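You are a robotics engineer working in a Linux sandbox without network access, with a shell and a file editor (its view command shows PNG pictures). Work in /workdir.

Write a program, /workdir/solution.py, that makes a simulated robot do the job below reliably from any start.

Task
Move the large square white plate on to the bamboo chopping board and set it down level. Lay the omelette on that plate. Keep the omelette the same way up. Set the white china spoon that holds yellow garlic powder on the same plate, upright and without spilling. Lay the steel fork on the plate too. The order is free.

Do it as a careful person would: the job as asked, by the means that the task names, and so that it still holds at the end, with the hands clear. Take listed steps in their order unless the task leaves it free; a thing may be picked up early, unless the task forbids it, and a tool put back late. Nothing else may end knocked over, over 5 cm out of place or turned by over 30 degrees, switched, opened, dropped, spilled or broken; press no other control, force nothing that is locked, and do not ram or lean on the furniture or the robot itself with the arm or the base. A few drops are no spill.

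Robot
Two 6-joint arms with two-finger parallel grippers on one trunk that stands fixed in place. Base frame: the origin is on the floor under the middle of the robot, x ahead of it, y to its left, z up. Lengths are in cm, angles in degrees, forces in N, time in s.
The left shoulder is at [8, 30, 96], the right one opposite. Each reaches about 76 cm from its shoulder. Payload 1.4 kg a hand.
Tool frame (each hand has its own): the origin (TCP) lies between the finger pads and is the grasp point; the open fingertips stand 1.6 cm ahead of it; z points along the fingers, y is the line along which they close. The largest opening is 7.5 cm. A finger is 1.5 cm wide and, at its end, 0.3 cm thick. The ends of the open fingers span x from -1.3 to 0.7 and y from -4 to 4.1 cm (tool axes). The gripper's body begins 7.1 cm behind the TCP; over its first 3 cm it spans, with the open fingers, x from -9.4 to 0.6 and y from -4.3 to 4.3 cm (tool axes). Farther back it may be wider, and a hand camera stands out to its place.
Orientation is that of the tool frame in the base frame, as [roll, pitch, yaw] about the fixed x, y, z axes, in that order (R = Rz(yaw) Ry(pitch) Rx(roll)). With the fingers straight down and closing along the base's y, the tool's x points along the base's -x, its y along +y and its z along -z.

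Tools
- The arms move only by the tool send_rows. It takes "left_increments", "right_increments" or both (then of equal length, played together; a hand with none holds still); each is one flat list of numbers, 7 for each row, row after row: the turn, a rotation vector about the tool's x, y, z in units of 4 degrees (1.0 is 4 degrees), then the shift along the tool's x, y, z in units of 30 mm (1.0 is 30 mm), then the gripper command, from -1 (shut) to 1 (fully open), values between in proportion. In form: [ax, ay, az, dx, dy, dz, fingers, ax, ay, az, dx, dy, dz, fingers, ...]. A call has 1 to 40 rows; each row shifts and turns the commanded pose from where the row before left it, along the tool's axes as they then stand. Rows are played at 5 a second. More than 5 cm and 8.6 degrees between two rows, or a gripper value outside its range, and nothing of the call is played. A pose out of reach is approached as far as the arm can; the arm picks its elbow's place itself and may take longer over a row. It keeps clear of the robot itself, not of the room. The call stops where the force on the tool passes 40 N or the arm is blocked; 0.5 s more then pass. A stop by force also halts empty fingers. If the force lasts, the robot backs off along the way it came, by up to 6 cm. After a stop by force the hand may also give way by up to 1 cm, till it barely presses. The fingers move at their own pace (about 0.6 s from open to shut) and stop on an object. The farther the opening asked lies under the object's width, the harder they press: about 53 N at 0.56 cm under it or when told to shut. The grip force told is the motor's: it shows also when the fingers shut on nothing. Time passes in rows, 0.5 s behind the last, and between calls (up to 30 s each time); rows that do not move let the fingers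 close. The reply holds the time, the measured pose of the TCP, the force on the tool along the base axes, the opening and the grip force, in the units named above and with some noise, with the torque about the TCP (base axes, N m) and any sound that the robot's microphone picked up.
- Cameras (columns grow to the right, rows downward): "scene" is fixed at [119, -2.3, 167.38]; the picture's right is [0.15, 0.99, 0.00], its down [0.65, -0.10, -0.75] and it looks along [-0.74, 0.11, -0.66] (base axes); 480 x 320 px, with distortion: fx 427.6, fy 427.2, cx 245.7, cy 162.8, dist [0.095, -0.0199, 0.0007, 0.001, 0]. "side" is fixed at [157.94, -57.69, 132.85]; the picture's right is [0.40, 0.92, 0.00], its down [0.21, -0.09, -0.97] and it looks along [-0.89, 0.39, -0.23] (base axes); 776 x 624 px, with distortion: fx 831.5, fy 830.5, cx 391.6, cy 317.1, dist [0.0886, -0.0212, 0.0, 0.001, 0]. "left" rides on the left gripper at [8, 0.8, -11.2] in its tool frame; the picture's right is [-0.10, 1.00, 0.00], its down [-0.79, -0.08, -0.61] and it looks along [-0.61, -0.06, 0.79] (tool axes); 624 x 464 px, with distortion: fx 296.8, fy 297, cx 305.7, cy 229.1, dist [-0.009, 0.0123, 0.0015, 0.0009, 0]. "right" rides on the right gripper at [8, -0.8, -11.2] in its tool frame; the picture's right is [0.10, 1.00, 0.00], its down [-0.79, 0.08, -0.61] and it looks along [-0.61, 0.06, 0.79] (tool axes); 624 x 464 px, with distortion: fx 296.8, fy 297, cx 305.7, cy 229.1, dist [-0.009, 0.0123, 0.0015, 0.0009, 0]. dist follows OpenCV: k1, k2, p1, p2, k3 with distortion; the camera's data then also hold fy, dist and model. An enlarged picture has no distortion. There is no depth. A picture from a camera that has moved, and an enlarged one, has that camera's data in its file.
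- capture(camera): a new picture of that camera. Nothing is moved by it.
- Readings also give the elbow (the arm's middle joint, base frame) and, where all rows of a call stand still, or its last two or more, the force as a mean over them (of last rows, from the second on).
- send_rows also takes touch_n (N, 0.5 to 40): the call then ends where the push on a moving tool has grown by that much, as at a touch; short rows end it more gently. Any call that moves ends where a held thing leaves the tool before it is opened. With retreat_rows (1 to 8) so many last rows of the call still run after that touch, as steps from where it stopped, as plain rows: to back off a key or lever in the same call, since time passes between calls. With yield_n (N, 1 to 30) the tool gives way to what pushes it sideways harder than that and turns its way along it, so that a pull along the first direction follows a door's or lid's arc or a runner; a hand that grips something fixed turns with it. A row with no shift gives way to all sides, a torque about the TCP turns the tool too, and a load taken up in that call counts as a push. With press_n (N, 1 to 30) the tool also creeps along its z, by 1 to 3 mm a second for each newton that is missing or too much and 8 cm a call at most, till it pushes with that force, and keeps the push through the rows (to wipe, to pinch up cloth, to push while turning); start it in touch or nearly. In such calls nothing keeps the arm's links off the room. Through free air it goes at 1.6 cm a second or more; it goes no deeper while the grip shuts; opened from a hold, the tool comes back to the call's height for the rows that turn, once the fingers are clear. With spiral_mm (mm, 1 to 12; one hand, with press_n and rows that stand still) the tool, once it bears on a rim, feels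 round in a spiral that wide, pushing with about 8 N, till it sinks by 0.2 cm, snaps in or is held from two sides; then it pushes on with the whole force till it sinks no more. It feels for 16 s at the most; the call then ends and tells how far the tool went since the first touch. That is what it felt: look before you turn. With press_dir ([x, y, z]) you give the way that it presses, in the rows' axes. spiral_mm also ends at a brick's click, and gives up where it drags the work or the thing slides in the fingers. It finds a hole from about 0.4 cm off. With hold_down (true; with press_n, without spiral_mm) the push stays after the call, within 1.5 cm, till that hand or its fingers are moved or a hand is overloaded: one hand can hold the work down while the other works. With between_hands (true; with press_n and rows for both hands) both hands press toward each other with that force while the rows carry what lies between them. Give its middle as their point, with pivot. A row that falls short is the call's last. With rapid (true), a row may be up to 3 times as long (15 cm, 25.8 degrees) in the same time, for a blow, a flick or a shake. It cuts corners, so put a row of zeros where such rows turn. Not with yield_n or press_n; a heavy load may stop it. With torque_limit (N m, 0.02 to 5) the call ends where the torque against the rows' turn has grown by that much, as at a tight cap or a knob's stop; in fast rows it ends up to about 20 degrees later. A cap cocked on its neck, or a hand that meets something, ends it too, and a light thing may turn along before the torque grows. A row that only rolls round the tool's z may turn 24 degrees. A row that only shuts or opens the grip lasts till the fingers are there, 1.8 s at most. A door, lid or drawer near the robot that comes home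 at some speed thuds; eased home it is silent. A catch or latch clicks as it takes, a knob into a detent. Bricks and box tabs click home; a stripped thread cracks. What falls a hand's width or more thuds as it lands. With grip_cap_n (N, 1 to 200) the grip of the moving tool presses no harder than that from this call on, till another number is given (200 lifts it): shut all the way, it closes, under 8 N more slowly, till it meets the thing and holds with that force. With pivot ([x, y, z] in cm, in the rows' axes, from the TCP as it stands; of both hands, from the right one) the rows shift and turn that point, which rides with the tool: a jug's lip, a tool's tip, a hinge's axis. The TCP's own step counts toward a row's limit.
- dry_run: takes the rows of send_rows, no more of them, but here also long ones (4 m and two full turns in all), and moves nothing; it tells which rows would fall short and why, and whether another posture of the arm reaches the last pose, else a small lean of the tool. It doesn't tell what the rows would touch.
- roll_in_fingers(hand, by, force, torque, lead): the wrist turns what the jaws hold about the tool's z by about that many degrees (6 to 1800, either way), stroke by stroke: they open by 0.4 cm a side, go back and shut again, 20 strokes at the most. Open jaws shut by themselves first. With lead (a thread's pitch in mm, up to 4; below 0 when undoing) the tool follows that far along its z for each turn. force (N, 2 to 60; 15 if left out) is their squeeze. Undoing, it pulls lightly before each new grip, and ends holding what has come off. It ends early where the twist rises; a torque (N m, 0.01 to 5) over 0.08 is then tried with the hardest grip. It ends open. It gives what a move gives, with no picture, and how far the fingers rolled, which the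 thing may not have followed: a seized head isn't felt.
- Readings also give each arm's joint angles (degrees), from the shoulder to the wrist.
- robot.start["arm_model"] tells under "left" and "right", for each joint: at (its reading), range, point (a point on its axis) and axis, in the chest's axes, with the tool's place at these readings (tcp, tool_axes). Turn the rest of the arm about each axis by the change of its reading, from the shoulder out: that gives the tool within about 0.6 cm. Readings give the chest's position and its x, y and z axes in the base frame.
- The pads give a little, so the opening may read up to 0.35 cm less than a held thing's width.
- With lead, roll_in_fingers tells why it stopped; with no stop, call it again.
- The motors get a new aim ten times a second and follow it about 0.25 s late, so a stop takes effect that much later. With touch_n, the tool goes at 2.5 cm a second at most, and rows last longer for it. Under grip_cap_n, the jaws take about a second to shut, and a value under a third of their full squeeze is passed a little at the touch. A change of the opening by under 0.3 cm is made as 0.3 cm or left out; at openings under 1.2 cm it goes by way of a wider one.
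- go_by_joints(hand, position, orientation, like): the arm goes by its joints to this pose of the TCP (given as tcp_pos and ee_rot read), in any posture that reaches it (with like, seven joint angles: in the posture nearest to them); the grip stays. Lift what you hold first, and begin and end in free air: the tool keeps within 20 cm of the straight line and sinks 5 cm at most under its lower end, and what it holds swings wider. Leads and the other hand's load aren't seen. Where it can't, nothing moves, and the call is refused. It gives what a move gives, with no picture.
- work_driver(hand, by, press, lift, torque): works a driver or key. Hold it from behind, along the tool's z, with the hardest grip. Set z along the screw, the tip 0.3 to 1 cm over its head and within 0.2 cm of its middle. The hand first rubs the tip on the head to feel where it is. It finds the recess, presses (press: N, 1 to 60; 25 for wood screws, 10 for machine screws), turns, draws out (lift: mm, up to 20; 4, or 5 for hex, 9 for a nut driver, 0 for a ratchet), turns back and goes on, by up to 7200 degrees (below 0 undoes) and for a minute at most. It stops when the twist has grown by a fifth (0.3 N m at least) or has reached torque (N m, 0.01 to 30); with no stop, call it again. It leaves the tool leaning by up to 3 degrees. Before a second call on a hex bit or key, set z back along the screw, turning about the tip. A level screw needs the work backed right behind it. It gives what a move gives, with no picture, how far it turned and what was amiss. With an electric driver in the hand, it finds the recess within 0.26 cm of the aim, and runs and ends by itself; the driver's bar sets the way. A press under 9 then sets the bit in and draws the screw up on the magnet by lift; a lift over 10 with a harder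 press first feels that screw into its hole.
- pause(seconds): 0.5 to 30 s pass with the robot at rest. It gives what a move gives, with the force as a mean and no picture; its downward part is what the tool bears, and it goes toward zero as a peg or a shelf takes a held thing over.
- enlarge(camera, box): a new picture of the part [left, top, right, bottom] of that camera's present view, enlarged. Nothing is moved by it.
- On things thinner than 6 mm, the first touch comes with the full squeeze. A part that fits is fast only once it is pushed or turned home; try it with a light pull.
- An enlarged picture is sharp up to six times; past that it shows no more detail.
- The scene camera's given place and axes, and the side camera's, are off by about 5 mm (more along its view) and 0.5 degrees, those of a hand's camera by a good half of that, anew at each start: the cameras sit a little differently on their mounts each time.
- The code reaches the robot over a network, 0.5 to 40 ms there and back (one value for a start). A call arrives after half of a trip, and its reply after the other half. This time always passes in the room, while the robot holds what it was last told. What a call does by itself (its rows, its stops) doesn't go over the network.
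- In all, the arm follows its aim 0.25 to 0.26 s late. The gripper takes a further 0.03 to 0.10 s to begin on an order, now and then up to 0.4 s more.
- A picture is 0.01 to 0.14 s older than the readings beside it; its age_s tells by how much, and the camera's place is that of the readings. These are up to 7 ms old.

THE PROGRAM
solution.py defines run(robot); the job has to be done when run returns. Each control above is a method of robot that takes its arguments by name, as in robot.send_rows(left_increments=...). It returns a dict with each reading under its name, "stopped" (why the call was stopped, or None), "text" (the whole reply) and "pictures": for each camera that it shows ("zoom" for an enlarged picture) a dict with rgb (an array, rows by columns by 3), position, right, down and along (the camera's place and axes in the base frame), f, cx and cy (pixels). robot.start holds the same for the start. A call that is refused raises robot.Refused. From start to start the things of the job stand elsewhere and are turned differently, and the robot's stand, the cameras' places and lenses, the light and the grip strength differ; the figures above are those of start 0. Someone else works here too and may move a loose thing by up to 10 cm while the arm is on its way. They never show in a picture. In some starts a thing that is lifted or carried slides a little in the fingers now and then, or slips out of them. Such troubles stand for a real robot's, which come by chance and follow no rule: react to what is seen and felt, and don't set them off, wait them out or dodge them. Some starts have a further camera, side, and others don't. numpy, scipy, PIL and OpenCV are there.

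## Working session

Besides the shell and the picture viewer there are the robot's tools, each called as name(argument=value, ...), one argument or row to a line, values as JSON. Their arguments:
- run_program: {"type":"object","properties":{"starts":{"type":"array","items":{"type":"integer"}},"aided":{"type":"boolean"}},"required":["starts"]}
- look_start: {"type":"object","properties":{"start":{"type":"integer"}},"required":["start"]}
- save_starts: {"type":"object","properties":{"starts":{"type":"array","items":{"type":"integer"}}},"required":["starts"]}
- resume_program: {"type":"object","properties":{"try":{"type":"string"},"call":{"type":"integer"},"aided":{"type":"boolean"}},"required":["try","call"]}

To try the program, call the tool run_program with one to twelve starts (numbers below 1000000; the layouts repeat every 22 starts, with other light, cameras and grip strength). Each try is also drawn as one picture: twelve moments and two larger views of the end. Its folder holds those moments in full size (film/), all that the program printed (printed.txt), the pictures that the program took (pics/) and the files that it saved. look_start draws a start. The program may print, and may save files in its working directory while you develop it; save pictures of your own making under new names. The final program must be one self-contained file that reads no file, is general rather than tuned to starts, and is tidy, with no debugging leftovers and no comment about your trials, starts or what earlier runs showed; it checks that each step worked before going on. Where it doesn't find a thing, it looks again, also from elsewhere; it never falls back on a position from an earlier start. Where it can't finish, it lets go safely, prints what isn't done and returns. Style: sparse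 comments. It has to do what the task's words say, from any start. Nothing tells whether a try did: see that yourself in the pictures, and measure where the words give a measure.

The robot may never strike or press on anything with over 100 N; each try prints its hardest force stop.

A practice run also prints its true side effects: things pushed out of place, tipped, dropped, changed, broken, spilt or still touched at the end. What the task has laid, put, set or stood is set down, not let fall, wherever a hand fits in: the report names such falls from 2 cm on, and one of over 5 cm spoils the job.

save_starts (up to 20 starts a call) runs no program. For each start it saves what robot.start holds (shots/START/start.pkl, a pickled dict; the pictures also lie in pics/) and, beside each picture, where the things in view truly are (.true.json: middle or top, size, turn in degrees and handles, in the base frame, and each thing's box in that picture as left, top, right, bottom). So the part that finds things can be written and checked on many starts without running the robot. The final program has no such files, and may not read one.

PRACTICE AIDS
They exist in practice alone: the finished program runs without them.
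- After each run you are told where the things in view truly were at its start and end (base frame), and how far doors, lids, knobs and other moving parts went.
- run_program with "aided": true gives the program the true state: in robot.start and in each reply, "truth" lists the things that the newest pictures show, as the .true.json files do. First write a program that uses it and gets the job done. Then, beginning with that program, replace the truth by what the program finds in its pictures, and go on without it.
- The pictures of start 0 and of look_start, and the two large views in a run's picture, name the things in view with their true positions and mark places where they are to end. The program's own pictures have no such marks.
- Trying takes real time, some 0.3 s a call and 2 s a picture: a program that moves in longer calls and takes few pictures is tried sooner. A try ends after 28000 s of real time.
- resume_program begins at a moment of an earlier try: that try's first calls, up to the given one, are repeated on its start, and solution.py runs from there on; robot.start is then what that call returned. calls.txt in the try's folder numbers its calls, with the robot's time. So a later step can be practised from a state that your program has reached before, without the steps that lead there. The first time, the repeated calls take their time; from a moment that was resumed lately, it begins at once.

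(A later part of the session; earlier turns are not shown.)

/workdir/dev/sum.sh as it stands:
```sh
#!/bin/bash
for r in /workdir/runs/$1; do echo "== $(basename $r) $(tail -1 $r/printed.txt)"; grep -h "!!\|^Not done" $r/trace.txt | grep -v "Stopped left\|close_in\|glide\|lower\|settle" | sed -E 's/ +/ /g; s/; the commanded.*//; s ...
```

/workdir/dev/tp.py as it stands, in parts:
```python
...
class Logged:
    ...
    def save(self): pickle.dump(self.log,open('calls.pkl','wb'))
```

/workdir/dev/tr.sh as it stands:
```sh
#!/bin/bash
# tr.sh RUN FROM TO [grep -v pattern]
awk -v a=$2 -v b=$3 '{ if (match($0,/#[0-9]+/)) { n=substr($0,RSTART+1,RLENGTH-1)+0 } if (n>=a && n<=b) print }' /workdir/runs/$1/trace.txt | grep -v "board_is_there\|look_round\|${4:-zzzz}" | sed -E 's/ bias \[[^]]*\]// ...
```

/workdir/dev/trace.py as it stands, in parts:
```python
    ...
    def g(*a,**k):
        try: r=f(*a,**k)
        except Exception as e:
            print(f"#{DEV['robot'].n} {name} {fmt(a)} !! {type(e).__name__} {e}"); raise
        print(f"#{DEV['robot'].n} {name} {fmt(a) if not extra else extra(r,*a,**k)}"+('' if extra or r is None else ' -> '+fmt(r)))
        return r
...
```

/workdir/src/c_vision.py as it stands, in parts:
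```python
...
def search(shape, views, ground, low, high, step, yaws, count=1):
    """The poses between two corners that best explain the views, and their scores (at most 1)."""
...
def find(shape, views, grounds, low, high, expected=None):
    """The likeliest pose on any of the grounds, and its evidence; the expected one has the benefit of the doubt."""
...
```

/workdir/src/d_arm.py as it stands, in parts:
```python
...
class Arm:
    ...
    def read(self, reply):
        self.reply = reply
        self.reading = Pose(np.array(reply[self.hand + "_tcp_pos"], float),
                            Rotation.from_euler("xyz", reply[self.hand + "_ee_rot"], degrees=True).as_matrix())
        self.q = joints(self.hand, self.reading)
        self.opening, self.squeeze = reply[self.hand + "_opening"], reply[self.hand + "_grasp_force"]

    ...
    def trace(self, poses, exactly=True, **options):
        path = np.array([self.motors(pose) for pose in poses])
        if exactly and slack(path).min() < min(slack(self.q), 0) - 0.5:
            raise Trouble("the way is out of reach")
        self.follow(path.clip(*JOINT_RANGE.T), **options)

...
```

run_program(
  starts=[119,278,279,35,34,215,233,265,201,260,269,219],
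  aided=true,
)

```text
start 119: the program ran to its end; ended at 293 s after 584 calls; force stops 0; side effects: none; picture: runs/025_start119/film.png
truly, at the start (base frame, cm): square dinner plate middle [50.0, -12.0, 93.1], turned -90.0 degrees; chopping board top [50.7, 10.5, 91.7], turned 0.0 degrees; omelette middle [46.5, 33.0, 91.0]; china garlic spoon middle [56.4, 43.0, 91.4], turned 178.0 degrees; fork middle [42.7, 47.6, 91.1], turned -74.0 degrees; bamboo chopping board middle [49.0, 13.0, 90.9], turned 0.0 degrees; kitchen scale tare button middle [39.4, -17.5, 91.9], slid to -0.0 (shut 0.0, open 0.2); kitchen scale middle [48.0, -12.0, 90.9], turned -90.0 degrees
truly, at the end (base frame, cm): square dinner plate middle [48.9, 11.2, 93.0], turned -90.0 degrees; chopping board top [50.7, 10.5, 91.7], turned 0.0 degrees; omelette middle [48.6, 6.7, 93.5]; china garlic spoon middle [52.2, 14.9, 93.9], turned 157.0 degrees; fork middle [50.0, 11.5, 94.1], turned 158.0 degrees; kitchen scale tare button middle [39.4, -17.5, 91.9], slid to -0.0 (shut 0.0, open 0.2); kitchen scale middle [48.0, -12.0, 90.9], turned -90.0 degrees; bamboo chopping board middle [49.0, 13.0, 90.9], turned 0.0 degrees
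truly, parts that move: kitchen scale tare button slides from 0 (shut) to 2 (open) mm: -0 at the start, -0 to -0 on the way, -0 at the end; top right island drawer slides from 0 (shut) to 475 (open) mm: 0 at the start, 0 to 0 on the way, 0 at the end; second right island drawer slides from 0 (shut) to 475 (open) mm: 0 at the start, 0 to 0 on the way, 0 at the end; island cupboard door turns from 0 (shut) to 108 (open) degrees: 0 at the start, 0 to 0 on the way, 0 at the end

real 933

start 278: the program ran to its end; ended at 266 s after 159 calls; force stops 0; side effects: none; picture: runs/025_start278/film.png
truly, at the start (base frame, cm): square dinner plate middle [50.0, -12.0, 93.1], turned -90.0 degrees; chopping board top [50.7, 10.5, 91.7], turned 0.0 degrees; omelette middle [46.5, 33.0, 91.0]; china garlic spoon middle [54.7, 43.5, 91.4], turned -128.0 degrees; fork middle [39.5, 36.7, 91.1], turned 61.0 degrees; bamboo chopping board middle [49.0, 13.0, 90.9], turned 0.0 degrees; kitchen scale tare button middle [39.4, -17.5, 91.9], slid to -0.0 (shut 0.0, open 0.2); kitchen scale middle [48.0, -12.0, 90.9], turned -90.0 degrees
truly, at the end (base frame, cm): square dinner plate middle [50.3, 11.0, 93.0], turned -92.0 degrees; chopping board top [50.7, 10.5, 91.7], turned 0.0 degrees; omelette middle [47.5, 7.1, 93.6]; china garlic spoon middle [52.9, 14.7, 93.9], turned 159.0 degrees; fork middle [50.2, 11.7, 94.1], turned -21.0 degrees; kitchen scale tare button middle [39.4, -17.5, 91.9], slid to -0.0 (shut 0.0, open 0.2); kitchen scale middle [48.0, -12.0, 90.9], turned -90.0 degrees; bamboo chopping board middle [49.0, 13.0, 90.9], turned 0.0 degrees
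truly, parts that move: kitchen scale tare button slides from 0 (shut) to 2 (open) mm: -0 at the start, -0 to -0 on the way, -0 at the end; top right island drawer slides from 0 (shut) to 475 (open) mm: 0 at the start, 0 to 0 on the way, 0 at the end; second right island drawer slides from 0 (shut) to 475 (open) mm: 0 at the start, 0 to 0 on the way, 0 at the end; island cupboard door turns from 0 (shut) to 108 (open) degrees: 0 at the start, 0 to 0 on the way, 0 at the end

real 549

start 279: the program ran to its end; ended at 292 s after 179 calls; force stops 0; side effects: none; picture: runs/025_start279/film.png
truly, at the start (base frame, cm): square dinner plate middle [50.0, -12.0, 93.1], turned -90.0 degrees; chopping board top [50.7, 10.5, 91.7], turned 0.0 degrees; omelette middle [46.5, 33.0, 91.0]; china garlic spoon middle [56.9, 41.3, 91.4], turned 45.0 degrees; fork middle [41.1, 46.8, 91.1], turned 69.0 degrees; bamboo chopping board middle [49.0, 13.0, 90.9], turned 0.0 degrees; kitchen scale tare button middle [39.4, -17.5, 91.9], slid to -0.0 (shut 0.0, open 0.2); kitchen scale middle [48.0, -12.0, 90.9], turned -90.0 degrees
truly, at the end (base frame, cm): square dinner plate middle [49.2, 11.4, 93.0], turned -89.0 degrees; chopping board top [50.7, 10.5, 91.7], turned 0.0 degrees; omelette middle [46.8, 7.5, 93.6]; china garlic spoon middle [49.8, 16.1, 93.9], turned -23.0 degrees; fork middle [48.8, 12.1, 94.0], turned -22.0 degrees; kitchen scale tare button middle [39.4, -17.5, 91.9], slid to -0.0 (shut 0.0, open 0.2); bamboo chopping board middle [49.0, 13.0, 90.9], turned 0.0 degrees; kitchen scale middle [48.0, -12.0, 90.9], turned -90.0 degrees
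truly, parts that move: kitchen scale tare button slides from 0 (shut) to 2 (open) mm: -0 at the start, -0 to -0 on the way, -0 at the end; top right island drawer slides from 0 (shut) to 475 (open) mm: 0 at the start, 0 to 0 on the way, 0 at the end; second right island drawer slides from 0 (shut) to 475 (open) mm: 0 at the start, 0 to 0 on the way, 0 at the end
#106 lay . fork !! Lost the fork has been moved
real 646

start 35: the program ran to its end; ended at 290 s after 165 calls; force stops 0; side effects: none; picture: runs/025_start35/film.png
truly, at the start (base frame, cm): square dinner plate middle [50.0, -12.0, 93.1], turned -90.0 degrees; chopping board top [50.7, 10.5, 91.7], turned 0.0 degrees; omelette middle [46.5, 33.0, 91.0]; china garlic spoon middle [50.6, 43.3, 91.4], turned -153.0 degrees; fork middle [37.2, 40.0, 91.1], turned -97.0 degrees; bamboo chopping board middle [49.0, 13.0, 90.9], turned 0.0 degrees; kitchen scale tare button middle [39.4, -17.5, 91.9], slid to -0.0 (shut 0.0, open 0.2); kitchen scale middle [48.0, -12.0, 90.9], turned -90.0 degrees
truly, at the end (base frame, cm): square dinner plate middle [49.5, 11.2, 93.0], turned -88.0 degrees; chopping board top [50.7, 10.5, 91.7], turned 0.0 degrees; omelette middle [48.6, 6.8, 93.6]; china garlic spoon middle [52.9, 14.9, 93.9], turned 158.0 degrees; fork middle [50.0, 11.8, 94.1], turned 158.0 degrees; kitchen scale tare button middle [39.4, -17.5, 91.9], slid to -0.0 (shut 0.0, open 0.2); kitchen scale middle [48.0, -12.0, 90.9], turned -90.0 degrees; bamboo chopping board middle [49.0, 13.0, 90.9], turned 0.0 degrees
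truly, parts that move: kitchen scale tare button slides from 0 (shut) to 2 (open) mm: -0 at the start, -0 to -0 on the way, -0 at the end; top right island drawer slides from 0 (shut) to 475 (open) mm: 0 at the start, 0 to 0 on the way, 0 at the end; second right island drawer slides from 0 (shut) to 475 (open) mm: 0 at the start, 0 to 0 on the way, 0 at the end

real 638

start 34: the program ran to its end; ended at 276 s after 161 calls; force stops 0; side effects: none; picture: runs/025_start34/film.png
truly, at the start (base frame, cm): square dinner plate middle [50.0, -22.0, 93.1], turned -90.0 degrees; chopping board top [50.7, 0.5, 91.7], turned 0.0 degrees; omelette middle [46.5, 23.0, 91.0]; china garlic spoon middle [56.9, 20.2, 91.4], turned -170.0 degrees; fork middle [43.2, 34.4, 91.1], turned 64.0 degrees; kitchen scale tare button middle [39.4, -27.5, 91.9], slid to -0.0 (shut 0.0, open 0.2); bamboo chopping board middle [49.0, 3.0, 90.9], turned 0.0 degrees; kitchen scale middle [48.0, -22.0, 90.9], turned -90.0 degrees
truly, at the end (base frame, cm): square dinner plate middle [49.1, 1.7, 93.0], turned -75.0 degrees; chopping board top [50.7, 0.5, 91.7], turned 0.0 degrees; omelette middle [45.6, -1.2, 93.6]; china garlic spoon middle [52.4, 6.0, 93.9], turned 152.0 degrees; fork middle [49.5, 2.7, 94.1], turned -33.0 degrees; kitchen scale tare button middle [39.4, -27.5, 91.9], slid to -0.0 (shut 0.0, open 0.2); kitchen scale middle [48.0, -22.0, 90.9], turned -90.0 degrees
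truly, parts that move: kitchen scale tare button slides from 0 (shut) to 2 (open) mm: -0 at the start, -0 to -0 on the way, -0 at the end; top right island drawer slides from 0 (shut) to 475 (open) mm: 0 at the start, 0 to 0 on the way, 0 at the end; second right island drawer slides from 0 (shut) to 475 (open) mm: 0 at the start, 0 to 0 on the way, 0 at the end; island cupboard door turns from 0 (shut) to 108 (open) degrees: 0 at the start, 0 to 0 on the way, 0 at the end

real 577

start 215: the program ran to its end; ended at 280 s after 164 calls; force stops 0; side effects: none; picture: runs/025_start215/film.png
truly, at the start (base frame, cm): square dinner plate middle [55.0, -7.0, 93.1], turned -90.0 degrees; chopping board top [55.7, 15.5, 91.7], turned 0.0 degrees; omelette middle [51.5, 38.0, 91.0]; china garlic spoon middle [56.2, 46.8, 91.4], turned -156.0 degrees; fork middle [42.8, 50.3, 91.1], turned -95.0 degrees; kitchen scale tare button middle [44.4, -12.5, 91.9], slid to -0.0 (shut 0.0, open 0.2); bamboo chopping board middle [54.0, 18.0, 90.9], turned 0.0 degrees; kitchen scale middle [53.0, -7.0, 90.9], turned -90.0 degrees; top right island drawer middle [62.7, -13.0, 77.9], slid to 0.0 (shut 0.0, open 47.5); island cupboard door middle [42.9, 44.9, 51.0], turned to 0.0 degrees (shut 0.0, open 108.0); second right island drawer middle [62.7, -13.0, 63.5], slid to 0.0 (shut 0.0, open 47.5)
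truly, at the end (base frame, cm): square dinner plate middle [54.5, 16.6, 93.0], turned -93.0 degrees; chopping board top [55.7, 15.5, 91.7], turned 0.0 degrees; omelette middle [52.2, 12.6, 93.6]; china garlic spoon middle [57.1, 20.5, 93.9], turned 161.0 degrees; fork middle [55.2, 16.7, 94.0], turned 162.0 degrees; kitchen scale tare button middle [44.4, -12.5, 91.9], slid to -0.0 (shut 0.0, open 0.2); bamboo chopping board middle [54.0, 18.0, 90.9], turned 0.0 degrees; kitchen scale middle [53.0, -7.0, 90.9], turned -90.0 degrees
truly, parts that move: kitchen scale tare button slides from 0 (shut) to 2 (open) mm: -0 at the start, -0 to -0 on the way, -0 at the end; top right island drawer slides from 0 (shut) to 475 (open) mm: 0 at the start, 0 to 0 on the way, 0 at the end; island cupboard door turns from 0 (shut) to 108 (open) degrees: 0 at the start, 0 to 0 on the way, 0 at the end; second right island drawer slides from 0 (shut) to 475 (open) mm: 0 at the start, 0 to 0 on the way, 0 at the end

real 604

start 233: the program ran to its end; ended at 272 s after 160 calls; force stops 0; side effects: none; picture: runs/025_start233/film.png
truly, at the start (base frame, cm): square dinner plate middle [50.0, -12.0, 93.1], turned -90.0 degrees; chopping board top [50.7, 10.5, 91.7], turned 0.0 degrees; omelette middle [46.5, 33.0, 91.0]; china garlic spoon middle [50.6, 43.3, 91.4], turned -153.0 degrees; fork middle [37.2, 40.0, 91.1], turned -97.0 degrees; bamboo chopping board middle [49.0, 13.0, 90.9], turned 0.0 degrees; kitchen scale tare button middle [39.4, -17.5, 91.9], slid to -0.0 (shut 0.0, open 0.2); kitchen scale middle [48.0, -12.0, 90.9], turned -90.0 degrees
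truly, at the end (base frame, cm): square dinner plate middle [48.8, 11.6, 93.0], turned -89.0 degrees; chopping board top [50.7, 10.5, 91.7], turned 0.0 degrees; omelette middle [47.9, 7.4, 93.5]; china garlic spoon middle [52.0, 15.2, 93.9], turned 162.0 degrees; fork middle [48.4, 12.2, 94.2], turned 155.0 degrees; kitchen scale tare button middle [39.4, -17.5, 91.9], slid to -0.0 (shut 0.0, open 0.2); kitchen scale middle [48.0, -12.0, 90.9], turned -90.0 degrees; bamboo chopping board middle [49.0, 13.0, 90.9], turned 0.0 degrees
truly, parts that move: kitchen scale tare button slides from 0 (shut) to 2 (open) mm: -0 at the start, -0 to -0 on the way, -0 at the end; top right island drawer slides from 0 (shut) to 475 (open) mm: 0 at the start, 0 to 0 on the way, 0 at the end; second right island drawer slides from 0 (shut) to 475 (open) mm: 0 at the start, 0 to 0 on the way, 0 at the end; island cupboard door turns from 0 (shut) to 108 (open) degrees: 0 at the start, 0 to 0 on the way, 0 at the end

real 583

start 265: the program ran to its end; ended at 477 s after 262 calls; force stops 0; side effects: none; picture: runs/025_start265/film.png
truly, at the start (base frame, cm): square dinner plate middle [55.0, -22.0, 93.1], turned -90.0 degrees; chopping board top [55.7, 0.5, 91.7], turned 0.0 degrees; omelette middle [51.5, 23.0, 91.0]; china garlic spoon middle [58.8, 29.0, 91.4], turned 113.0 degrees; fork middle [41.5, 28.7, 91.1], turned -78.0 degrees; kitchen scale middle [53.0, -22.0, 90.9], turned -90.0 degrees; top right island drawer middle [62.7, -28.0, 77.9], slid to 0.0 (shut 0.0, open 47.5); bamboo chopping board middle [54.0, 3.0, 90.9], turned 0.0 degrees; island cupboard door middle [42.9, 29.9, 51.0], turned to 0.0 degrees (shut 0.0, open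 108.0); second right island drawer middle [62.7, -28.0, 63.5], slid to 0.0 (shut 0.0, open 47.5)
truly, at the end (base frame, cm): square dinner plate middle [54.2, 1.1, 93.0], turned -93.0 degrees; chopping board top [55.7, 0.5, 91.7], turned 0.0 degrees; omelette middle [51.5, -2.3, 93.6]; china garlic spoon middle [58.2, 5.0, 93.9], turned 163.0 degrees; fork middle [55.1, 2.2, 94.2], turned -31.0 degrees; kitchen scale tare button middle [44.4, -27.5, 91.9], slid to -0.0 (shut 0.0, open 0.2); kitchen scale middle [53.0, -22.0, 90.9], turned -90.0 degrees
truly, parts that move: top right island drawer slides from 0 (shut) to 475 (open) mm: 0 at the start, 0 to 0 on the way, 0 at the end; island cupboard door turns from 0 (shut) to 108 (open) degrees: 0 at the start, 0 to 0 on the way, 0 at the end; second right island drawer slides from 0 (shut) to 475 (open) mm: 0 at the start, 0 to 0 on the way, 0 at the end; kitchen scale tare button slides from 0 (shut) to 2 (open) mm: -0 at the start, -0 to -0 on the way, -0 at the end
ost the plate has been moved
   #185 stopped in row 12 (left hand): the held thing left the tool; the commanded pose is now the measured on
#185 lay . fork !! Stopped stopped in row 12 (left hand): the held thing left the tool; the commanded pose is 
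real 958

start 201: the program ran to its end; ended at 324 s after 193 calls; force stops 0; side effects: none; picture: runs/025_start201/film.png
truly, at the start (base frame, cm): square dinner plate middle [55.0, -7.0, 93.1], turned -90.0 degrees; chopping board top [55.7, 15.5, 91.7], turned 0.0 degrees; omelette middle [51.5, 38.0, 91.0]; china garlic spoon middle [62.0, 39.9, 91.4], turned -90.0 degrees; fork middle [43.0, 42.0, 91.1], turned -90.0 degrees; kitchen scale tare button middle [44.4, -12.5, 91.9], slid to -0.0 (shut 0.0, open 0.2); bamboo chopping board middle [54.0, 18.0, 90.9], turned 0.0 degrees; kitchen scale middle [53.0, -7.0, 90.9], turned -90.0 degrees; top right island drawer middle [62.7, -13.0, 77.9], slid to 0.0 (shut 0.0, open 47.5); island cupboard door middle [42.9, 44.9, 51.0], turned to 0.0 degrees (shut 0.0, open 108.0); second right island drawer middle [62.7, -13.0, 63.5], slid to 0.0 (shut 0.0, open 47.5)
truly, at the end (base frame, cm): square dinner plate middle [54.1, 16.5, 93.0], turned -91.0 degrees; chopping board top [55.7, 15.5, 91.7], turned 0.0 degrees; omelette middle [51.9, 13.1, 93.5]; china garlic spoon middle [56.7, 20.8, 93.9], turned 153.0 degrees; fork middle [54.6, 17.5, 94.1], turned 164.0 degrees; kitchen scale tare button middle [44.4, -12.5, 91.9], slid to -0.0 (shut 0.0, open 0.2); bamboo chopping board middle [54.0, 18.0, 90.9], turned 0.0 degrees; kitchen scale middle [53.0, -7.0, 90.9], turned -90.0 degrees
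truly, parts that move: kitchen scale tare button slides from 0 (shut) to 2 (open) mm: -0 at the start, -0 to -0 on the way, -0 at the end; top right island drawer slides from 0 (shut) to 475 (open) mm: 0 at the start, 0 to 0 on the way, 0 at the end; island cupboard door turns from 0 (shut) to 108 (open) degrees: 0 at the start, 0 to 0 on the way, 0 at the end; second right island drawer slides from 0 (shut) to 475 (open) mm: 0 at the start, 0 to 0 on the way, 0 at the end
   #148 stopped in row 11 (left hand): the held thing left the tool; the commanded pose is now the measured on
#148 lay . spoon !! Stopped stopped in row 11 (left hand): the held thing left the tool; the commanded pose is
real 686

start 260: the program ran to its end; ended at 278 s after 161 calls; force stops 0; side effects: none; picture: runs/025_start260/film.png
truly, at the start (base frame, cm): square dinner plate middle [50.0, -12.0, 93.1], turned -90.0 degrees; chopping board top [50.7, 10.5, 91.7], turned 0.0 degrees; omelette middle [46.5, 33.0, 91.0]; china garlic spoon middle [58.0, 32.1, 91.4], turned -93.0 degrees; fork middle [37.9, 46.8, 91.1], turned -90.0 degrees; bamboo chopping board middle [49.0, 13.0, 90.9], turned 0.0 degrees; kitchen scale tare button middle [39.4, -17.5, 91.9], slid to -0.0 (shut 0.0, open 0.2); kitchen scale middle [48.0, -12.0, 90.9], turned -90.0 degrees
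truly, at the end (base frame, cm): square dinner plate middle [49.1, 11.9, 93.0], turned -88.0 degrees; chopping board top [50.7, 10.5, 91.7], turned 0.0 degrees; omelette middle [46.4, 7.9, 93.6]; china garlic spoon middle [48.7, 15.8, 93.9], turned -5.0 degrees; fork middle [49.3, 12.2, 94.1], turned 158.0 degrees; kitchen scale tare button middle [39.4, -17.5, 91.9], slid to -0.0 (shut 0.0, open 0.2); kitchen scale middle [48.0, -12.0, 90.9], turned -90.0 degrees; bamboo chopping board middle [49.0, 13.0, 90.9], turned 0.0 degrees
truly, parts that move: kitchen scale tare button slides from 0 (shut) to 2 (open) mm: -0 at the start, -0 to -0 on the way, -0 at the end; top right island drawer slides from 0 (shut) to 475 (open) mm: 0 at the start, 0 to 0 on the way, 0 at the end; second right island drawer slides from 0 (shut) to 475 (open) mm: 0 at the start, 0 to 0 on the way, 0 at the end; island cupboard door turns from 0 (shut) to 108 (open) degrees: 0 at the start, 0 to 0 on the way, 0 at the end

real 569

start 269: the program ran to its end; ended at 281 s after 163 calls; force stops 0; side effects: none; picture: runs/025_start269/film.png
truly, at the start (base frame, cm): square dinner plate middle [50.0, -12.0, 93.1], turned -90.0 degrees; chopping board top [50.7, 10.5, 91.7], turned 0.0 degrees; omelette middle [46.5, 33.0, 91.0]; china garlic spoon middle [48.3, 41.4, 91.4], turned 47.0 degrees; fork middle [35.0, 41.0, 91.1], turned -90.0 degrees; bamboo chopping board middle [49.0, 13.0, 90.9], turned 0.0 degrees; kitchen scale tare button middle [39.4, -17.5, 91.9], slid to -0.0 (shut 0.0, open 0.2); kitchen scale middle [48.0, -12.0, 90.9], turned -90.0 degrees
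truly, at the end (base frame, cm): square dinner plate middle [49.1, 11.7, 93.0], turned -90.0 degrees; chopping board top [50.7, 10.5, 91.7], turned 0.0 degrees; omelette middle [46.4, 8.1, 93.6]; china garlic spoon middle [49.4, 16.5, 93.9], turned -25.0 degrees; fork middle [48.8, 12.1, 94.2], turned 156.0 degrees; kitchen scale tare button middle [39.4, -17.5, 91.9], slid to -0.0 (shut 0.0, open 0.2); bamboo chopping board middle [49.0, 13.0, 90.9], turned 0.0 degrees; kitchen scale middle [48.0, -12.0, 90.9], turned -90.0 degrees
truly, parts that move: kitchen scale tare button slides from 0 (shut) to 2 (open) mm: -0 at the start, -0 to -0 on the way, -0 at the end; top right island drawer slides from 0 (shut) to 475 (open) mm: 0 at the start, 0 to 0 on the way, 0 at the end; second right island drawer slides from 0 (shut) to 475 (open) mm: 0 at the start, 0 to 0 on the way, 0 at the end

real 608

start 219: the program ran to its end; ended at 273 s after 161 calls; force stops 0; side effects: none; picture: runs/025_start219/film.png
truly, at the start (base frame, cm): square dinner plate middle [50.0, -17.0, 93.1], turned -90.0 degrees; chopping board top [50.7, 5.5, 91.7], turned 0.0 degrees; omelette middle [46.5, 28.0, 91.0]; china garlic spoon middle [57.0, 29.9, 91.4], turned -90.0 degrees; fork middle [38.0, 32.0, 91.1], turned -90.0 degrees; bamboo chopping board middle [49.0, 8.0, 90.9], turned 0.0 degrees; kitchen scale tare button middle [39.4, -22.5, 91.9], slid to -0.0 (shut 0.0, open 0.2); kitchen scale middle [48.0, -17.0, 90.9], turned -90.0 degrees
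truly, at the end (base frame, cm): square dinner plate middle [49.2, 7.4, 93.0], turned -74.0 degrees; chopping board top [50.7, 5.5, 91.7], turned 0.0 degrees; omelette middle [46.1, 3.5, 93.6]; china garlic spoon middle [52.4, 10.7, 93.9], turned 154.0 degrees; fork middle [49.4, 7.4, 94.1], turned 155.0 degrees; kitchen scale tare button middle [39.4, -22.5, 91.9], slid to -0.0 (shut 0.0, open 0.2); kitchen scale middle [48.0, -17.0, 90.9], turned -90.0 degrees; bamboo chopping board middle [49.0, 8.0, 90.9], turned 0.0 degrees
truly, parts that move: kitchen scale tare button slides from 0 (shut) to 2 (open) mm: -0 at the start, -0 to -0 on the way, -0 at the end; top right island drawer slides from 0 (shut) to 475 (open) mm: 0 at the start, 0 to 0 on the way, 0 at the end; second right island drawer slides from 0 (shut) to 475 (open) mm: 0 at the start, 0 to 0 on the way, 0 at the end; island cupboard door turns from 0 (shut) to 108 (open) degrees: 0 at the start, 0 to 0 on the way, 0 at the end

real 596
```

```bash
cd /workdir && ls -d runs/02[0-4]* 2>/dev/null; dev/sum.sh '025_start265'; W=125 dev/tr.sh 025_start265 0 112 "travel\|glide\|settle\|grip\|laying_plan\|find spoon\|find fork\|find omelette\|seek" | head -60
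```

```text
== 025_start265 real 958
#48 move_plate . !! Lost the plate has been moved
#185 lay . fork !! Stopped stopped in row 12 (left hand): the held thing left the tool
#7 find board 1v (55.80 3.16 90.00 y179) score 0.28 off [1.8 0.16 0. ] -1
#7 find plate 1v (56.90 -21.60 91.80 y2) score 0.30 off [1.9 0.4 0. ] 2
#9 find plate 1v (56.80 -21.50 91.80 y1) score 0.43 off [1.8 0.5 0. ] 1
#9 survey .
#29 calibrate left [-1.19 0.81 1. 0.6 -2.56 -2.47 2.42 0.47 -0.17 0.43 -2.12 0.03 -0.22 0.69 0.18 0. 0.27] [0.34, 0.44, 0.43,
#32 find plate 1v (56.80 -21.50 91.80 y-0) score 0.43 off [0.19 0.31 0. ] 0
#40 plate_plan . -> plan m=-0.49 lean=1 bank=78 hold=(-10.63 3.18 2.11 y78) place=(55.77 2.00 91.75 y15)
#44 find plate 1v (56.80 -21.50 91.80 y-0) score 0.44 off [0.19 0.31 0. ] 0
 TRUE #47 plate [56.0, -22.3, 93.1] yaw -89.0 tilt 0
#48 find plate 1v (57.80 -21.80 91.80 y-0) score 0.40 off [0.19 0.31 0. ] -1
#48 move_plate . !! Lost the plate has been moved
 TRUE #50 plate [55.9, -22.3, 93.1] yaw -89.0 tilt 0
#51 let_go .
#54 find plate 1v (57.70 -21.80 91.80 y2) score 0.41 off [0.19 0.31 0. ] 2
#59 plate_plan . -> plan m=-0.39 lean=1 bank=78 hold=(-10.63 3.18 2.11 y78) place=(55.81 2.00 91.75 y2)
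#63 find plate 1v (57.70 -21.80 91.80 y2) score 0.42 off [0.19 0.31 0. ] 2
 TRUE #66 plate [58.3, -22.8, 93.1] yaw -89.0 tilt 0
 TRUE #67 plate [58.5, -22.9, 93.1] yaw -89.0 tilt 0
#68 find plate 1v (60.35 -22.40 91.80 y0) score 0.35 off [0.25 0.32 0. ] -1
#68 move_plate . !! Lost the plate has been moved
 TRUE #70 plate [58.4, -22.8, 93.1] yaw -89.0 tilt 0
#71 let_go .
#74 find plate 1v (60.05 -22.40 91.80 y1) score 0.32 off [0.05 0.22 0. ] 0
#79 plate_plan . -> plan m=-0.60 lean=-0 bank=-78 hold=(-10.96 -0.90 2.12 y-90) place=(55.91 2.01 91.75 y1)
#100 calibrate right [-0.25 -0.25 1.2 0.37 0.84 2.44 2.12 0.43 -0.32 0.11 -1.35 -0.09 -0.06 -0.21 -0.25 -0.12 -0.05] [0.51, 0
#100 move_plate .
#103 find plate 1v (60.05 -22.40 91.80 y-1) score 0.33 off [0.05 0.22 0. ] -2
#108 plate_plan . -> plan m=-0.60 lean=-0 bank=-78 hold=(-10.96 -0.90 2.12 y-90) place=(55.91 2.01 91.75 y-1)
#112 find plate 1v (60.15 -22.40 91.80 y0) score 0.38 off [0.15 0.22 0. ] -1
```

```bash
cd /workdir && W=160 dev/tr.sh 025_start265 40 125 "laying_plan\|find \|seek" | head -50; grep calibrate runs/025_start265/trace.txt; cat runs/025_start265/calls.txt | sed -n '44,49p' | cut -c1-100; ls runs/025_start265/pics | grep png | sed -n '18,45p' | tr '\n' ' '; cat runs/025_start265/pics/000_scene.json | cut -c1-200
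```

```text
#40 plate_plan . -> plan m=-0.49 lean=1 bank=78 hold=(-10.63 3.18 2.11 y78) place=(55.77 2.00 91.75 y15)
#41 grip (1.7,) o=1.72 f=0.1 z=104.98
#43 travel miss [0.06 0.08 0.36] [-0.3 0.1 -0.3] z=101.22 F=[-1.7, 6.9, 0.1] o=1.72
#45 glide miss [0.11 0.01 0.43] [-0.5 -0.2 0.1] z=95.29 F=[0.2, 1.1, 2.9] o=1.72
#46 settle miss [-0.04 -0.04 0.14] [-0.1 -0.1 -0.2] z=95.00 F=[0.5, 0.2, 2.2] o=1.72
 TRUE #47 plate [56.0, -22.3, 93.1] yaw -89.0 tilt 0
#47 glide miss [-0.06 -0.03 -0.25] [ 0.1 -0. 0. ] z=93.66 F=[-3.2, 7.6, 0.7] o=1.72
#47 settle miss [-0.06 -0.03 -0.25] [ 0.1 -0. 0. ] z=93.66 F=[-3.2, 7.6, 0.7] o=1.72
#48 move_plate . !! Lost the plate has been moved
#49 grip (1.7,) o=1.72 f=0.0 z=93.67
 TRUE #50 plate [55.9, -22.3, 93.1] yaw -89.0 tilt 0
#50 glide miss [ 0.24 0.05 -1.13] [1.4 0.3 0.1] z=93.48 F=[1.7, -4.2, -0.4] o=1.72
#51 glide miss [-0.04 -0.06 -1.26] [ 1.4 0.4 -0. ] z=99.35 F=[0.8, 0.2, -2.5] o=1.72
#51 let_go .
#53 travel miss [-0.06 0.02 0.4 ] [ 0.7 -1. -0.3] z=105.40 F=[1.3, -0.9, 1.2] o=1.72
#59 plate_plan . -> plan m=-0.39 lean=1 bank=78 hold=(-10.63 3.18 2.11 y78) place=(55.81 2.00 91.75 y2)
#60 grip (1.7,) o=1.72 f=0.0 z=105.39
#62 travel miss [ 0.06 0.12 -0.02] [-0.1 0.2 -0. ] z=100.84 F=[-2.1, 7.2, -0.3] o=1.72
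#64 glide miss [0.15 0.09 0.33] [-0.3 -0. 0.2] z=95.19 F=[0.0, -0.4, 2.6] o=1.72
#65 settle miss [-0.08 -0.05 -0.26] [ 0.2 0.2 -0.1] z=94.60 F=[-0.7, 2.5, 1.5] o=1.72
 TRUE #66 plate [58.3, -22.8, 93.1] yaw -89.0 tilt 0
#66 glide miss [-0.62 -0.28 0.55] [-0.9 -0.6 0.1] z=94.47 F=[-5.2, 7.1, 1.2] o=1.72
 TRUE #67 plate [58.5, -22.9, 93.1] yaw -89.0 tilt 0
#67 settle miss [0.36 0.08 0.23] [ 0.2 -0.2 -0. ] z=94.14 F=[-0.8, 0.6, 1.7] o=1.72
#68 move_plate . !! Lost the plate has been moved
#69 grip (1.7,) o=1.72 f=0.1 z=94.10
 TRUE #70 plate [58.4, -22.8, 93.1] yaw -89.0 tilt 0
#70 glide miss [ 0.16 0.11 -1.67] [ 1.8 0.7 -0.1] z=93.37 F=[2.8, -6.5, -1.2] o=1.72
#71 glide miss [-0.01 -0.14 -1.74] [ 1.7 0.9 -0.3] z=99.33 F=[-0.3, -0.4, -1.9] o=1.72
#71 let_go .
#73 travel miss [-0. -0.1 0.27] [ 0.3 -1. -0.3] z=105.27 F=[1.6, 0.8, 2.6] o=1.72
#79 plate_plan . -> plan m=-0.60 lean=-0 bank=-78 hold=(-10.96 -0.90 2.12 y-90) place=(55.91 2.01 91.75 y1)
#80 grip (7.5,) o=7.5 f=0.0 z=104.97
#82 travel miss [ 0.04 -0.17 -0.07] [ 0.2 0.1 -0.2] z=107.93 F=[0.6, 0.3, 0.5] o=7.5
#85 travel miss [ 0.08 -0.06 0.4 ] [-0. -0.1 -0.1] z=104.40 F=[-0.7, 1.2, 2.6] o=7.5
#88 travel miss [-0.17 0.02 -0.25] [-0.2 0.3 0.2] z=100.75 F=[-0.7, 1.1, -0.8] o=7.5
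#91 travel miss [-0.01 0.01 -0.17] [-0.2 0.3 -0.1] z=103.83 F=[-0.2, -1.3, 0.1] o=7.5
#95 travel miss [ 0.05 -0.02 -0.11] [-0.7 -0.9 0.2] z=103.89 F=[-3.6, 1.2, -1.4] o=7.5
#98 travel miss [-0.08 -0.07 -0.05] [ 0.4 0.7 -0.3] z=103.95 F=[1.0, -1.2, 0.2] o=7.5
#100 calibrate right [-0.25 -0.25 1.2 0.37 0.84 2.44 2.12 0.43 -0.32 0.11 -1.35 -0.09 -0.06 -0.21 -0.25 -0.12 -0.05] [0.51, 0.39, 0.31, 0.37, 0.3, 0.35, 0.19] t
#100 move_plate .
#102 travel miss [ 0.13 -0.36 -0.03] [-0.9 -0.4 0.3] z=104.97 F=[1.8, 1.4, 1.1] o=7.5
#108 plate_plan . -> plan m=-0.60 lean=-0 bank=-78 hold=(-10.96 -0.90 2.12 y-90) place=(55.91 2.01 91.75 y-1)
#109 grip (1.7,) o=1.71 f=0.2 z=104.93
#111 travel miss [-0.07 0.03 -0.11] [0.2 0.2 0. ] z=100.78 F=[0.3, -0.3, 1.6] o=1.71
#113 glide miss [-0.13 0.04 0.02] [-0.2 0.1 0. ] z=94.91 F=[-0.9, 0.8, 3.0] o=1.71
#113 settle miss [-0.13 0.04 0.02] [-0.2 0.1 0. ] z=94.91 F=[-0.9, 0.8, 3.0] o=1.71
#114 glide miss [-0.12 0.04 -0.13] [-0.1 0.3 0.3] z=93.79 F=[-3.1, -0.6, 2.4] o=1.71
#114 settle miss [-0.12 0.04 -0.13] [-0.1 0.3 0.3] z=93.79 F=[-3.1, -0.6, 2.4] o=1.71
#116 grip (0, 200) o=0.41 f=51.4 z=93.78
#29 calibrate left [-1.19  0.81  1.    0.6  -2.56 -2.47  2.42  0.47 -0.17  0.43 -2.12  0.03 -0.22  0.69  0.18  0.    0.27] [0.34, 0.44, 0.43, 0.23, 0.42, 0.22, 0.39] t=49.7
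#100 calibrate right [-0.25 -0.25  1.2   0.37  0.84  2.44  2.12  0.43 -0.32  0.11 -1.35 -0.09 -0.06 -0.21 -0.25 -0.12 -0.05] [0.51, 0.39, 0.31, 0.37, 0.3, 0.35, 0.19] t=188.9
44 88.1 s enlarge
45 90.6 s send_rows
46 91.5 s send_rows
47 93.6 s send_rows
48 93.6 s enlarge
49 95.3 s send_rows
042_zoom.png 043_zoom.png 044_zoom.png 045_zoom.png 047_zoom.png 054_zoom.png 059_zoom.png 067_zoom.png 068_zoom.png 069_zoom.png 070_zoom.png 071_zoom.png 077_zoom.png 082_zoom.png 090_zoom.png 091_zoom.png 092_zoom.png 093_zoom.png 094_zoom.png 100_right.png 103_right.png 107_right.png 110_right.png 116_right.png 119_right.png 120_zoom.png 124_zoom.png 125_zoom.png {"position": [124.8, 0.96, 146.9], "right": [-0.0473, 0.9989, 0.0], "down": [0.4959, 0.0235, -0.8681], "along": [-0.8671, -0.0411, -0.4964], "f": 427.6, "cx": 245.7, "cy": 162.8, "fy": 427.2, "dist": 
```

```bash
cd /workdir && python3 -c "
from PIL import Image
ns=['059_zoom','082_zoom']
import glob
ns.append(sorted(glob.glob('runs/025_start265/pics/13[0-9]_zoom.png'))[-1].split('/')[-1][:-4])
print(ns)
W=Image.new('RGB',(720*2,480*2))
for i,n in enumerate(ns+['000_scene']):
    im=Image.open('runs/025_start265/pics/'+n+'.png').convert('RGB').resize((720,480),Image.LANCZOS); W.paste(im,(720*(i%2),480*(i//2)))
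W.save('viz/a.png')"
python3 - <<'EOF'
import re,glob,numpy as np
# per run: calibration and what the plate pinch told about the height
for r in sorted(glob.glob('/workdir/runs/0[12][0-9]_start*/trace.txt')):
    if int(r.split('/')[-2][:3]) not in (15,19,25): continue
    t=open(r).read()
    m=re.search(r'calibrate left \[([^\]]*)\]',t); g=re.search(r'z=([\d.]+) bias[^\n]*\n(?:#\d+ find[^\n]*\n| +TRUE[^\n]*\n)*#\d+ grip \(0, 200\) o=[\d.]+ f=[\d.]+ z=([\d.]+)',t)
    b=re.search(r'find board 1v.*off \[([^\]]*)\]',t)
    if m and g:
        x=np.array(m.group(1).split(),float); print(r.split('/')[-2][4:],'board off',b and ' '.join(b.group(1).split()[:2]),'mount',x[6:11],'cam',x[11:14],'z',g.group(1),'->',g.group(2))
EOF
```

```text
['059_zoom', '082_zoom', '137_zoom']
start44 board off -1. -0.96 mount [-1.87 -1.32  0.   -0.06 -1.01] cam [-0.05 -0.13  0.51] z 93.86 -> 93.83
start46 board off -1.24 -0.12 mount [ 1.42 -0.77 -0.66  0.29 -1.19] cam [-0.38  0.21  0.52] z 93.98 -> 93.78
start48 board off -0.24 0.4 mount [-0.12  0.86 -0.37 -0.01 -1.21] cam [-0.    0.04  0.42] z 93.85 -> 93.78
start56 board off -1.24 0.04 mount [ 0.89 -0.96 -0.65 -0.02 -1.22] cam [-0.21  0.11  0.1 ] z 93.74 -> 93.75
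start57 board off 1.04 -1.2 mount [ 0.27 -1.51 -0.05 -0.16 -1.12] cam [ 0.07 -0.28  0.13] z 93.87 -> 93.84
start58 board off -1.24 -0.24 mount [-1.53 -0.33  0.03  0.1  -1.21] cam [-0.36 -0.35  0.41] z 93.93 -> 93.77
start60 board off -1.36 0.24 mount [-0.28  0.21 -0.17  0.1  -1.04] cam [ 0.04  0.21 -0.4 ] z 93.79 -> 93.84
start61 board off -0.12 1.24 mount [-0.84 -0.06 -0.25 -0.06 -1.26] cam [ 0.17  0.02 -0.16] z 93.82 -> 93.79
start62 board off -1.48 0.48 mount [-0.05 -0.19 -0.27 -0.19 -0.93] cam [ 0.04  0.03 -0.3 ] z 94.00 -> 93.80
start63 board off 0.2 -0.24 mount [ 0.51 -0.19 -0.09  0.21 -1.14] cam [-0.32 -0.18  0.38] z 93.80 -> 93.80
start64 board off -1.6 -0.72 mount [-1.08 -1.29 -0.27  0.   -1.42] cam [-0.3   0.04  0.34] z 93.71 -> 93.82
start65 board off -0.4 -0.4 mount [-0.18 -0.17  0.01  0.02 -1.48] cam [-0.35  0.23  0.37] z 93.74 -> 93.76
start110 board off -1.36 -0. mount [-1.87  0.14 -0.09 -0.25 -1.1 ] cam [0.12 0.01 0.08] z 93.81 -> 93.82
start111 board off -0.6 0.76 mount [ 0.22  0.2  -0.51 -0.31 -2.24] cam [-0.17  0.   -0.4 ] z 93.94 -> 93.82
start112 board off -0.4 -0.84 mount [ 1.88 -0.64 -0.58  0.21 -1.42] cam [-0.21 -0.09  0.  ] z 93.81 -> 93.71
start113 board off 1.08 0.64 mount [ 1.25  0.61 -0.6   0.07 -1.73] cam [ 0.18 -0.07 -0.59] z 93.90 -> 93.80
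start114 board off -0.36 -0.56 mount [-0.29  0.09 -0.26  0.21 -1.04] cam [ 0.03 -0.12  0.04] z 93.80 -> 93.70
start115 board off -1.24 1.2 mount [ 0.15  0.23 -0.17  0.54 -1.22] cam [-0.24  0.24 -0.05] z 93.89 -> 93.65
start116 board off 0.56 0.24 mount [ 1.23  0.52 -0.13  0.34 -0.96] cam [-0.15  0.19  0.21] z 93.73 -> 93.75
start117 board off 0.2 0.24 mount [ 0.87 -0.42 -0.34  0.38 -0.85] cam [-0.25  0.1   0.28] z 93.80 -> 93.64
start118 board off 0.44 -0.6 mount [-0.01 -0.35 -0.4   0.15 -1.33] cam [-0.23 -0.21  0.01] z 93.73 -> 93.78
start120 board off -1. 0.84 mount [-1.14  0.38 -0.09  0.52 -1.22] cam [-0.66 -0.15  0.63] z 93.94 -> 93.68
start121 board off 0.44 -0.96 mount [ 0.67 -0.98 -0.31  0.01 -1.14] cam [-0.26 -0.09 -0.09] z 93.98 -> 93.81
start119 board off 0.2 0.84 mount [ 0.41  1.16  0.37  0.19 -1.03] cam [ 0.11 -0.4   0.12] z 93.93 -> 93.81
start201 board off -0.48 0.04 mount [-0.21  0.32 -0.56 -0.06 -1.53] cam [-0.01 -0.02  0.04] z 93.80 -> 93.82
start215 board off 1.8 -1.64 mount [ 0.52 -1.4  -0.19  0.22 -1.51] cam [0.   0.04 0.31] z 93.99 -> 93.68
start219 board off 1.4 1.16 mount [ 0.59  0.67  0.01 -0.   -1.44] cam [ 0.14  0.07 -0.46] z 93.94 -> 93.87
start233 board off -0.04 0.6 mount [-0.63 -0.3  -0.21 -0.09 -1.51] cam [-0.27 -0.19  0.52] z 94.02 -> 93.69
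start260 board off -1.36 0.6 mount [ 0.38 -0.08 -0.24  0.07 -1.04] cam [-0.24  0.05 -0.11] z 93.73 -> 93.80
start265 board off 1.8 0.16 mount [ 2.42  0.47 -0.17  0.43 -2.12] cam [ 0.03 -0.22  0.69] z 93.79 -> 93.78
start269 board off -1.36 1.56 mount [ 0.38  0.55 -0.26  0.57 -1.09] cam [-0.05 -0.01  0.14] z 94.04 -> 93.66
start278 board off 1.28 -0.24 mount [ 0.64 -0.54 -0.34  0.28 -1.4 ] cam [-0.57 -0.31  0.41] z 94.01 -> 93.70
start279 board off -0.76 1.44 mount [ 1.11  1.71 -0.07  0.47 -1.14] cam [-0.02 -0.13  0.  ] z 94.17 -> 93.66
start34 board off -0.04 -0.44 mount [ 1.46 -0.75 -0.31  0.27 -1.25] cam [-0.2   0.01  0.11] z 93.95 -> 93.71
start35 board off -0.16 1.2 mount [-0.71  0.18  0.06  0.12 -1.12] cam [ 0.09 -0.13 -0.13] z 93.97 -> 93.68
```

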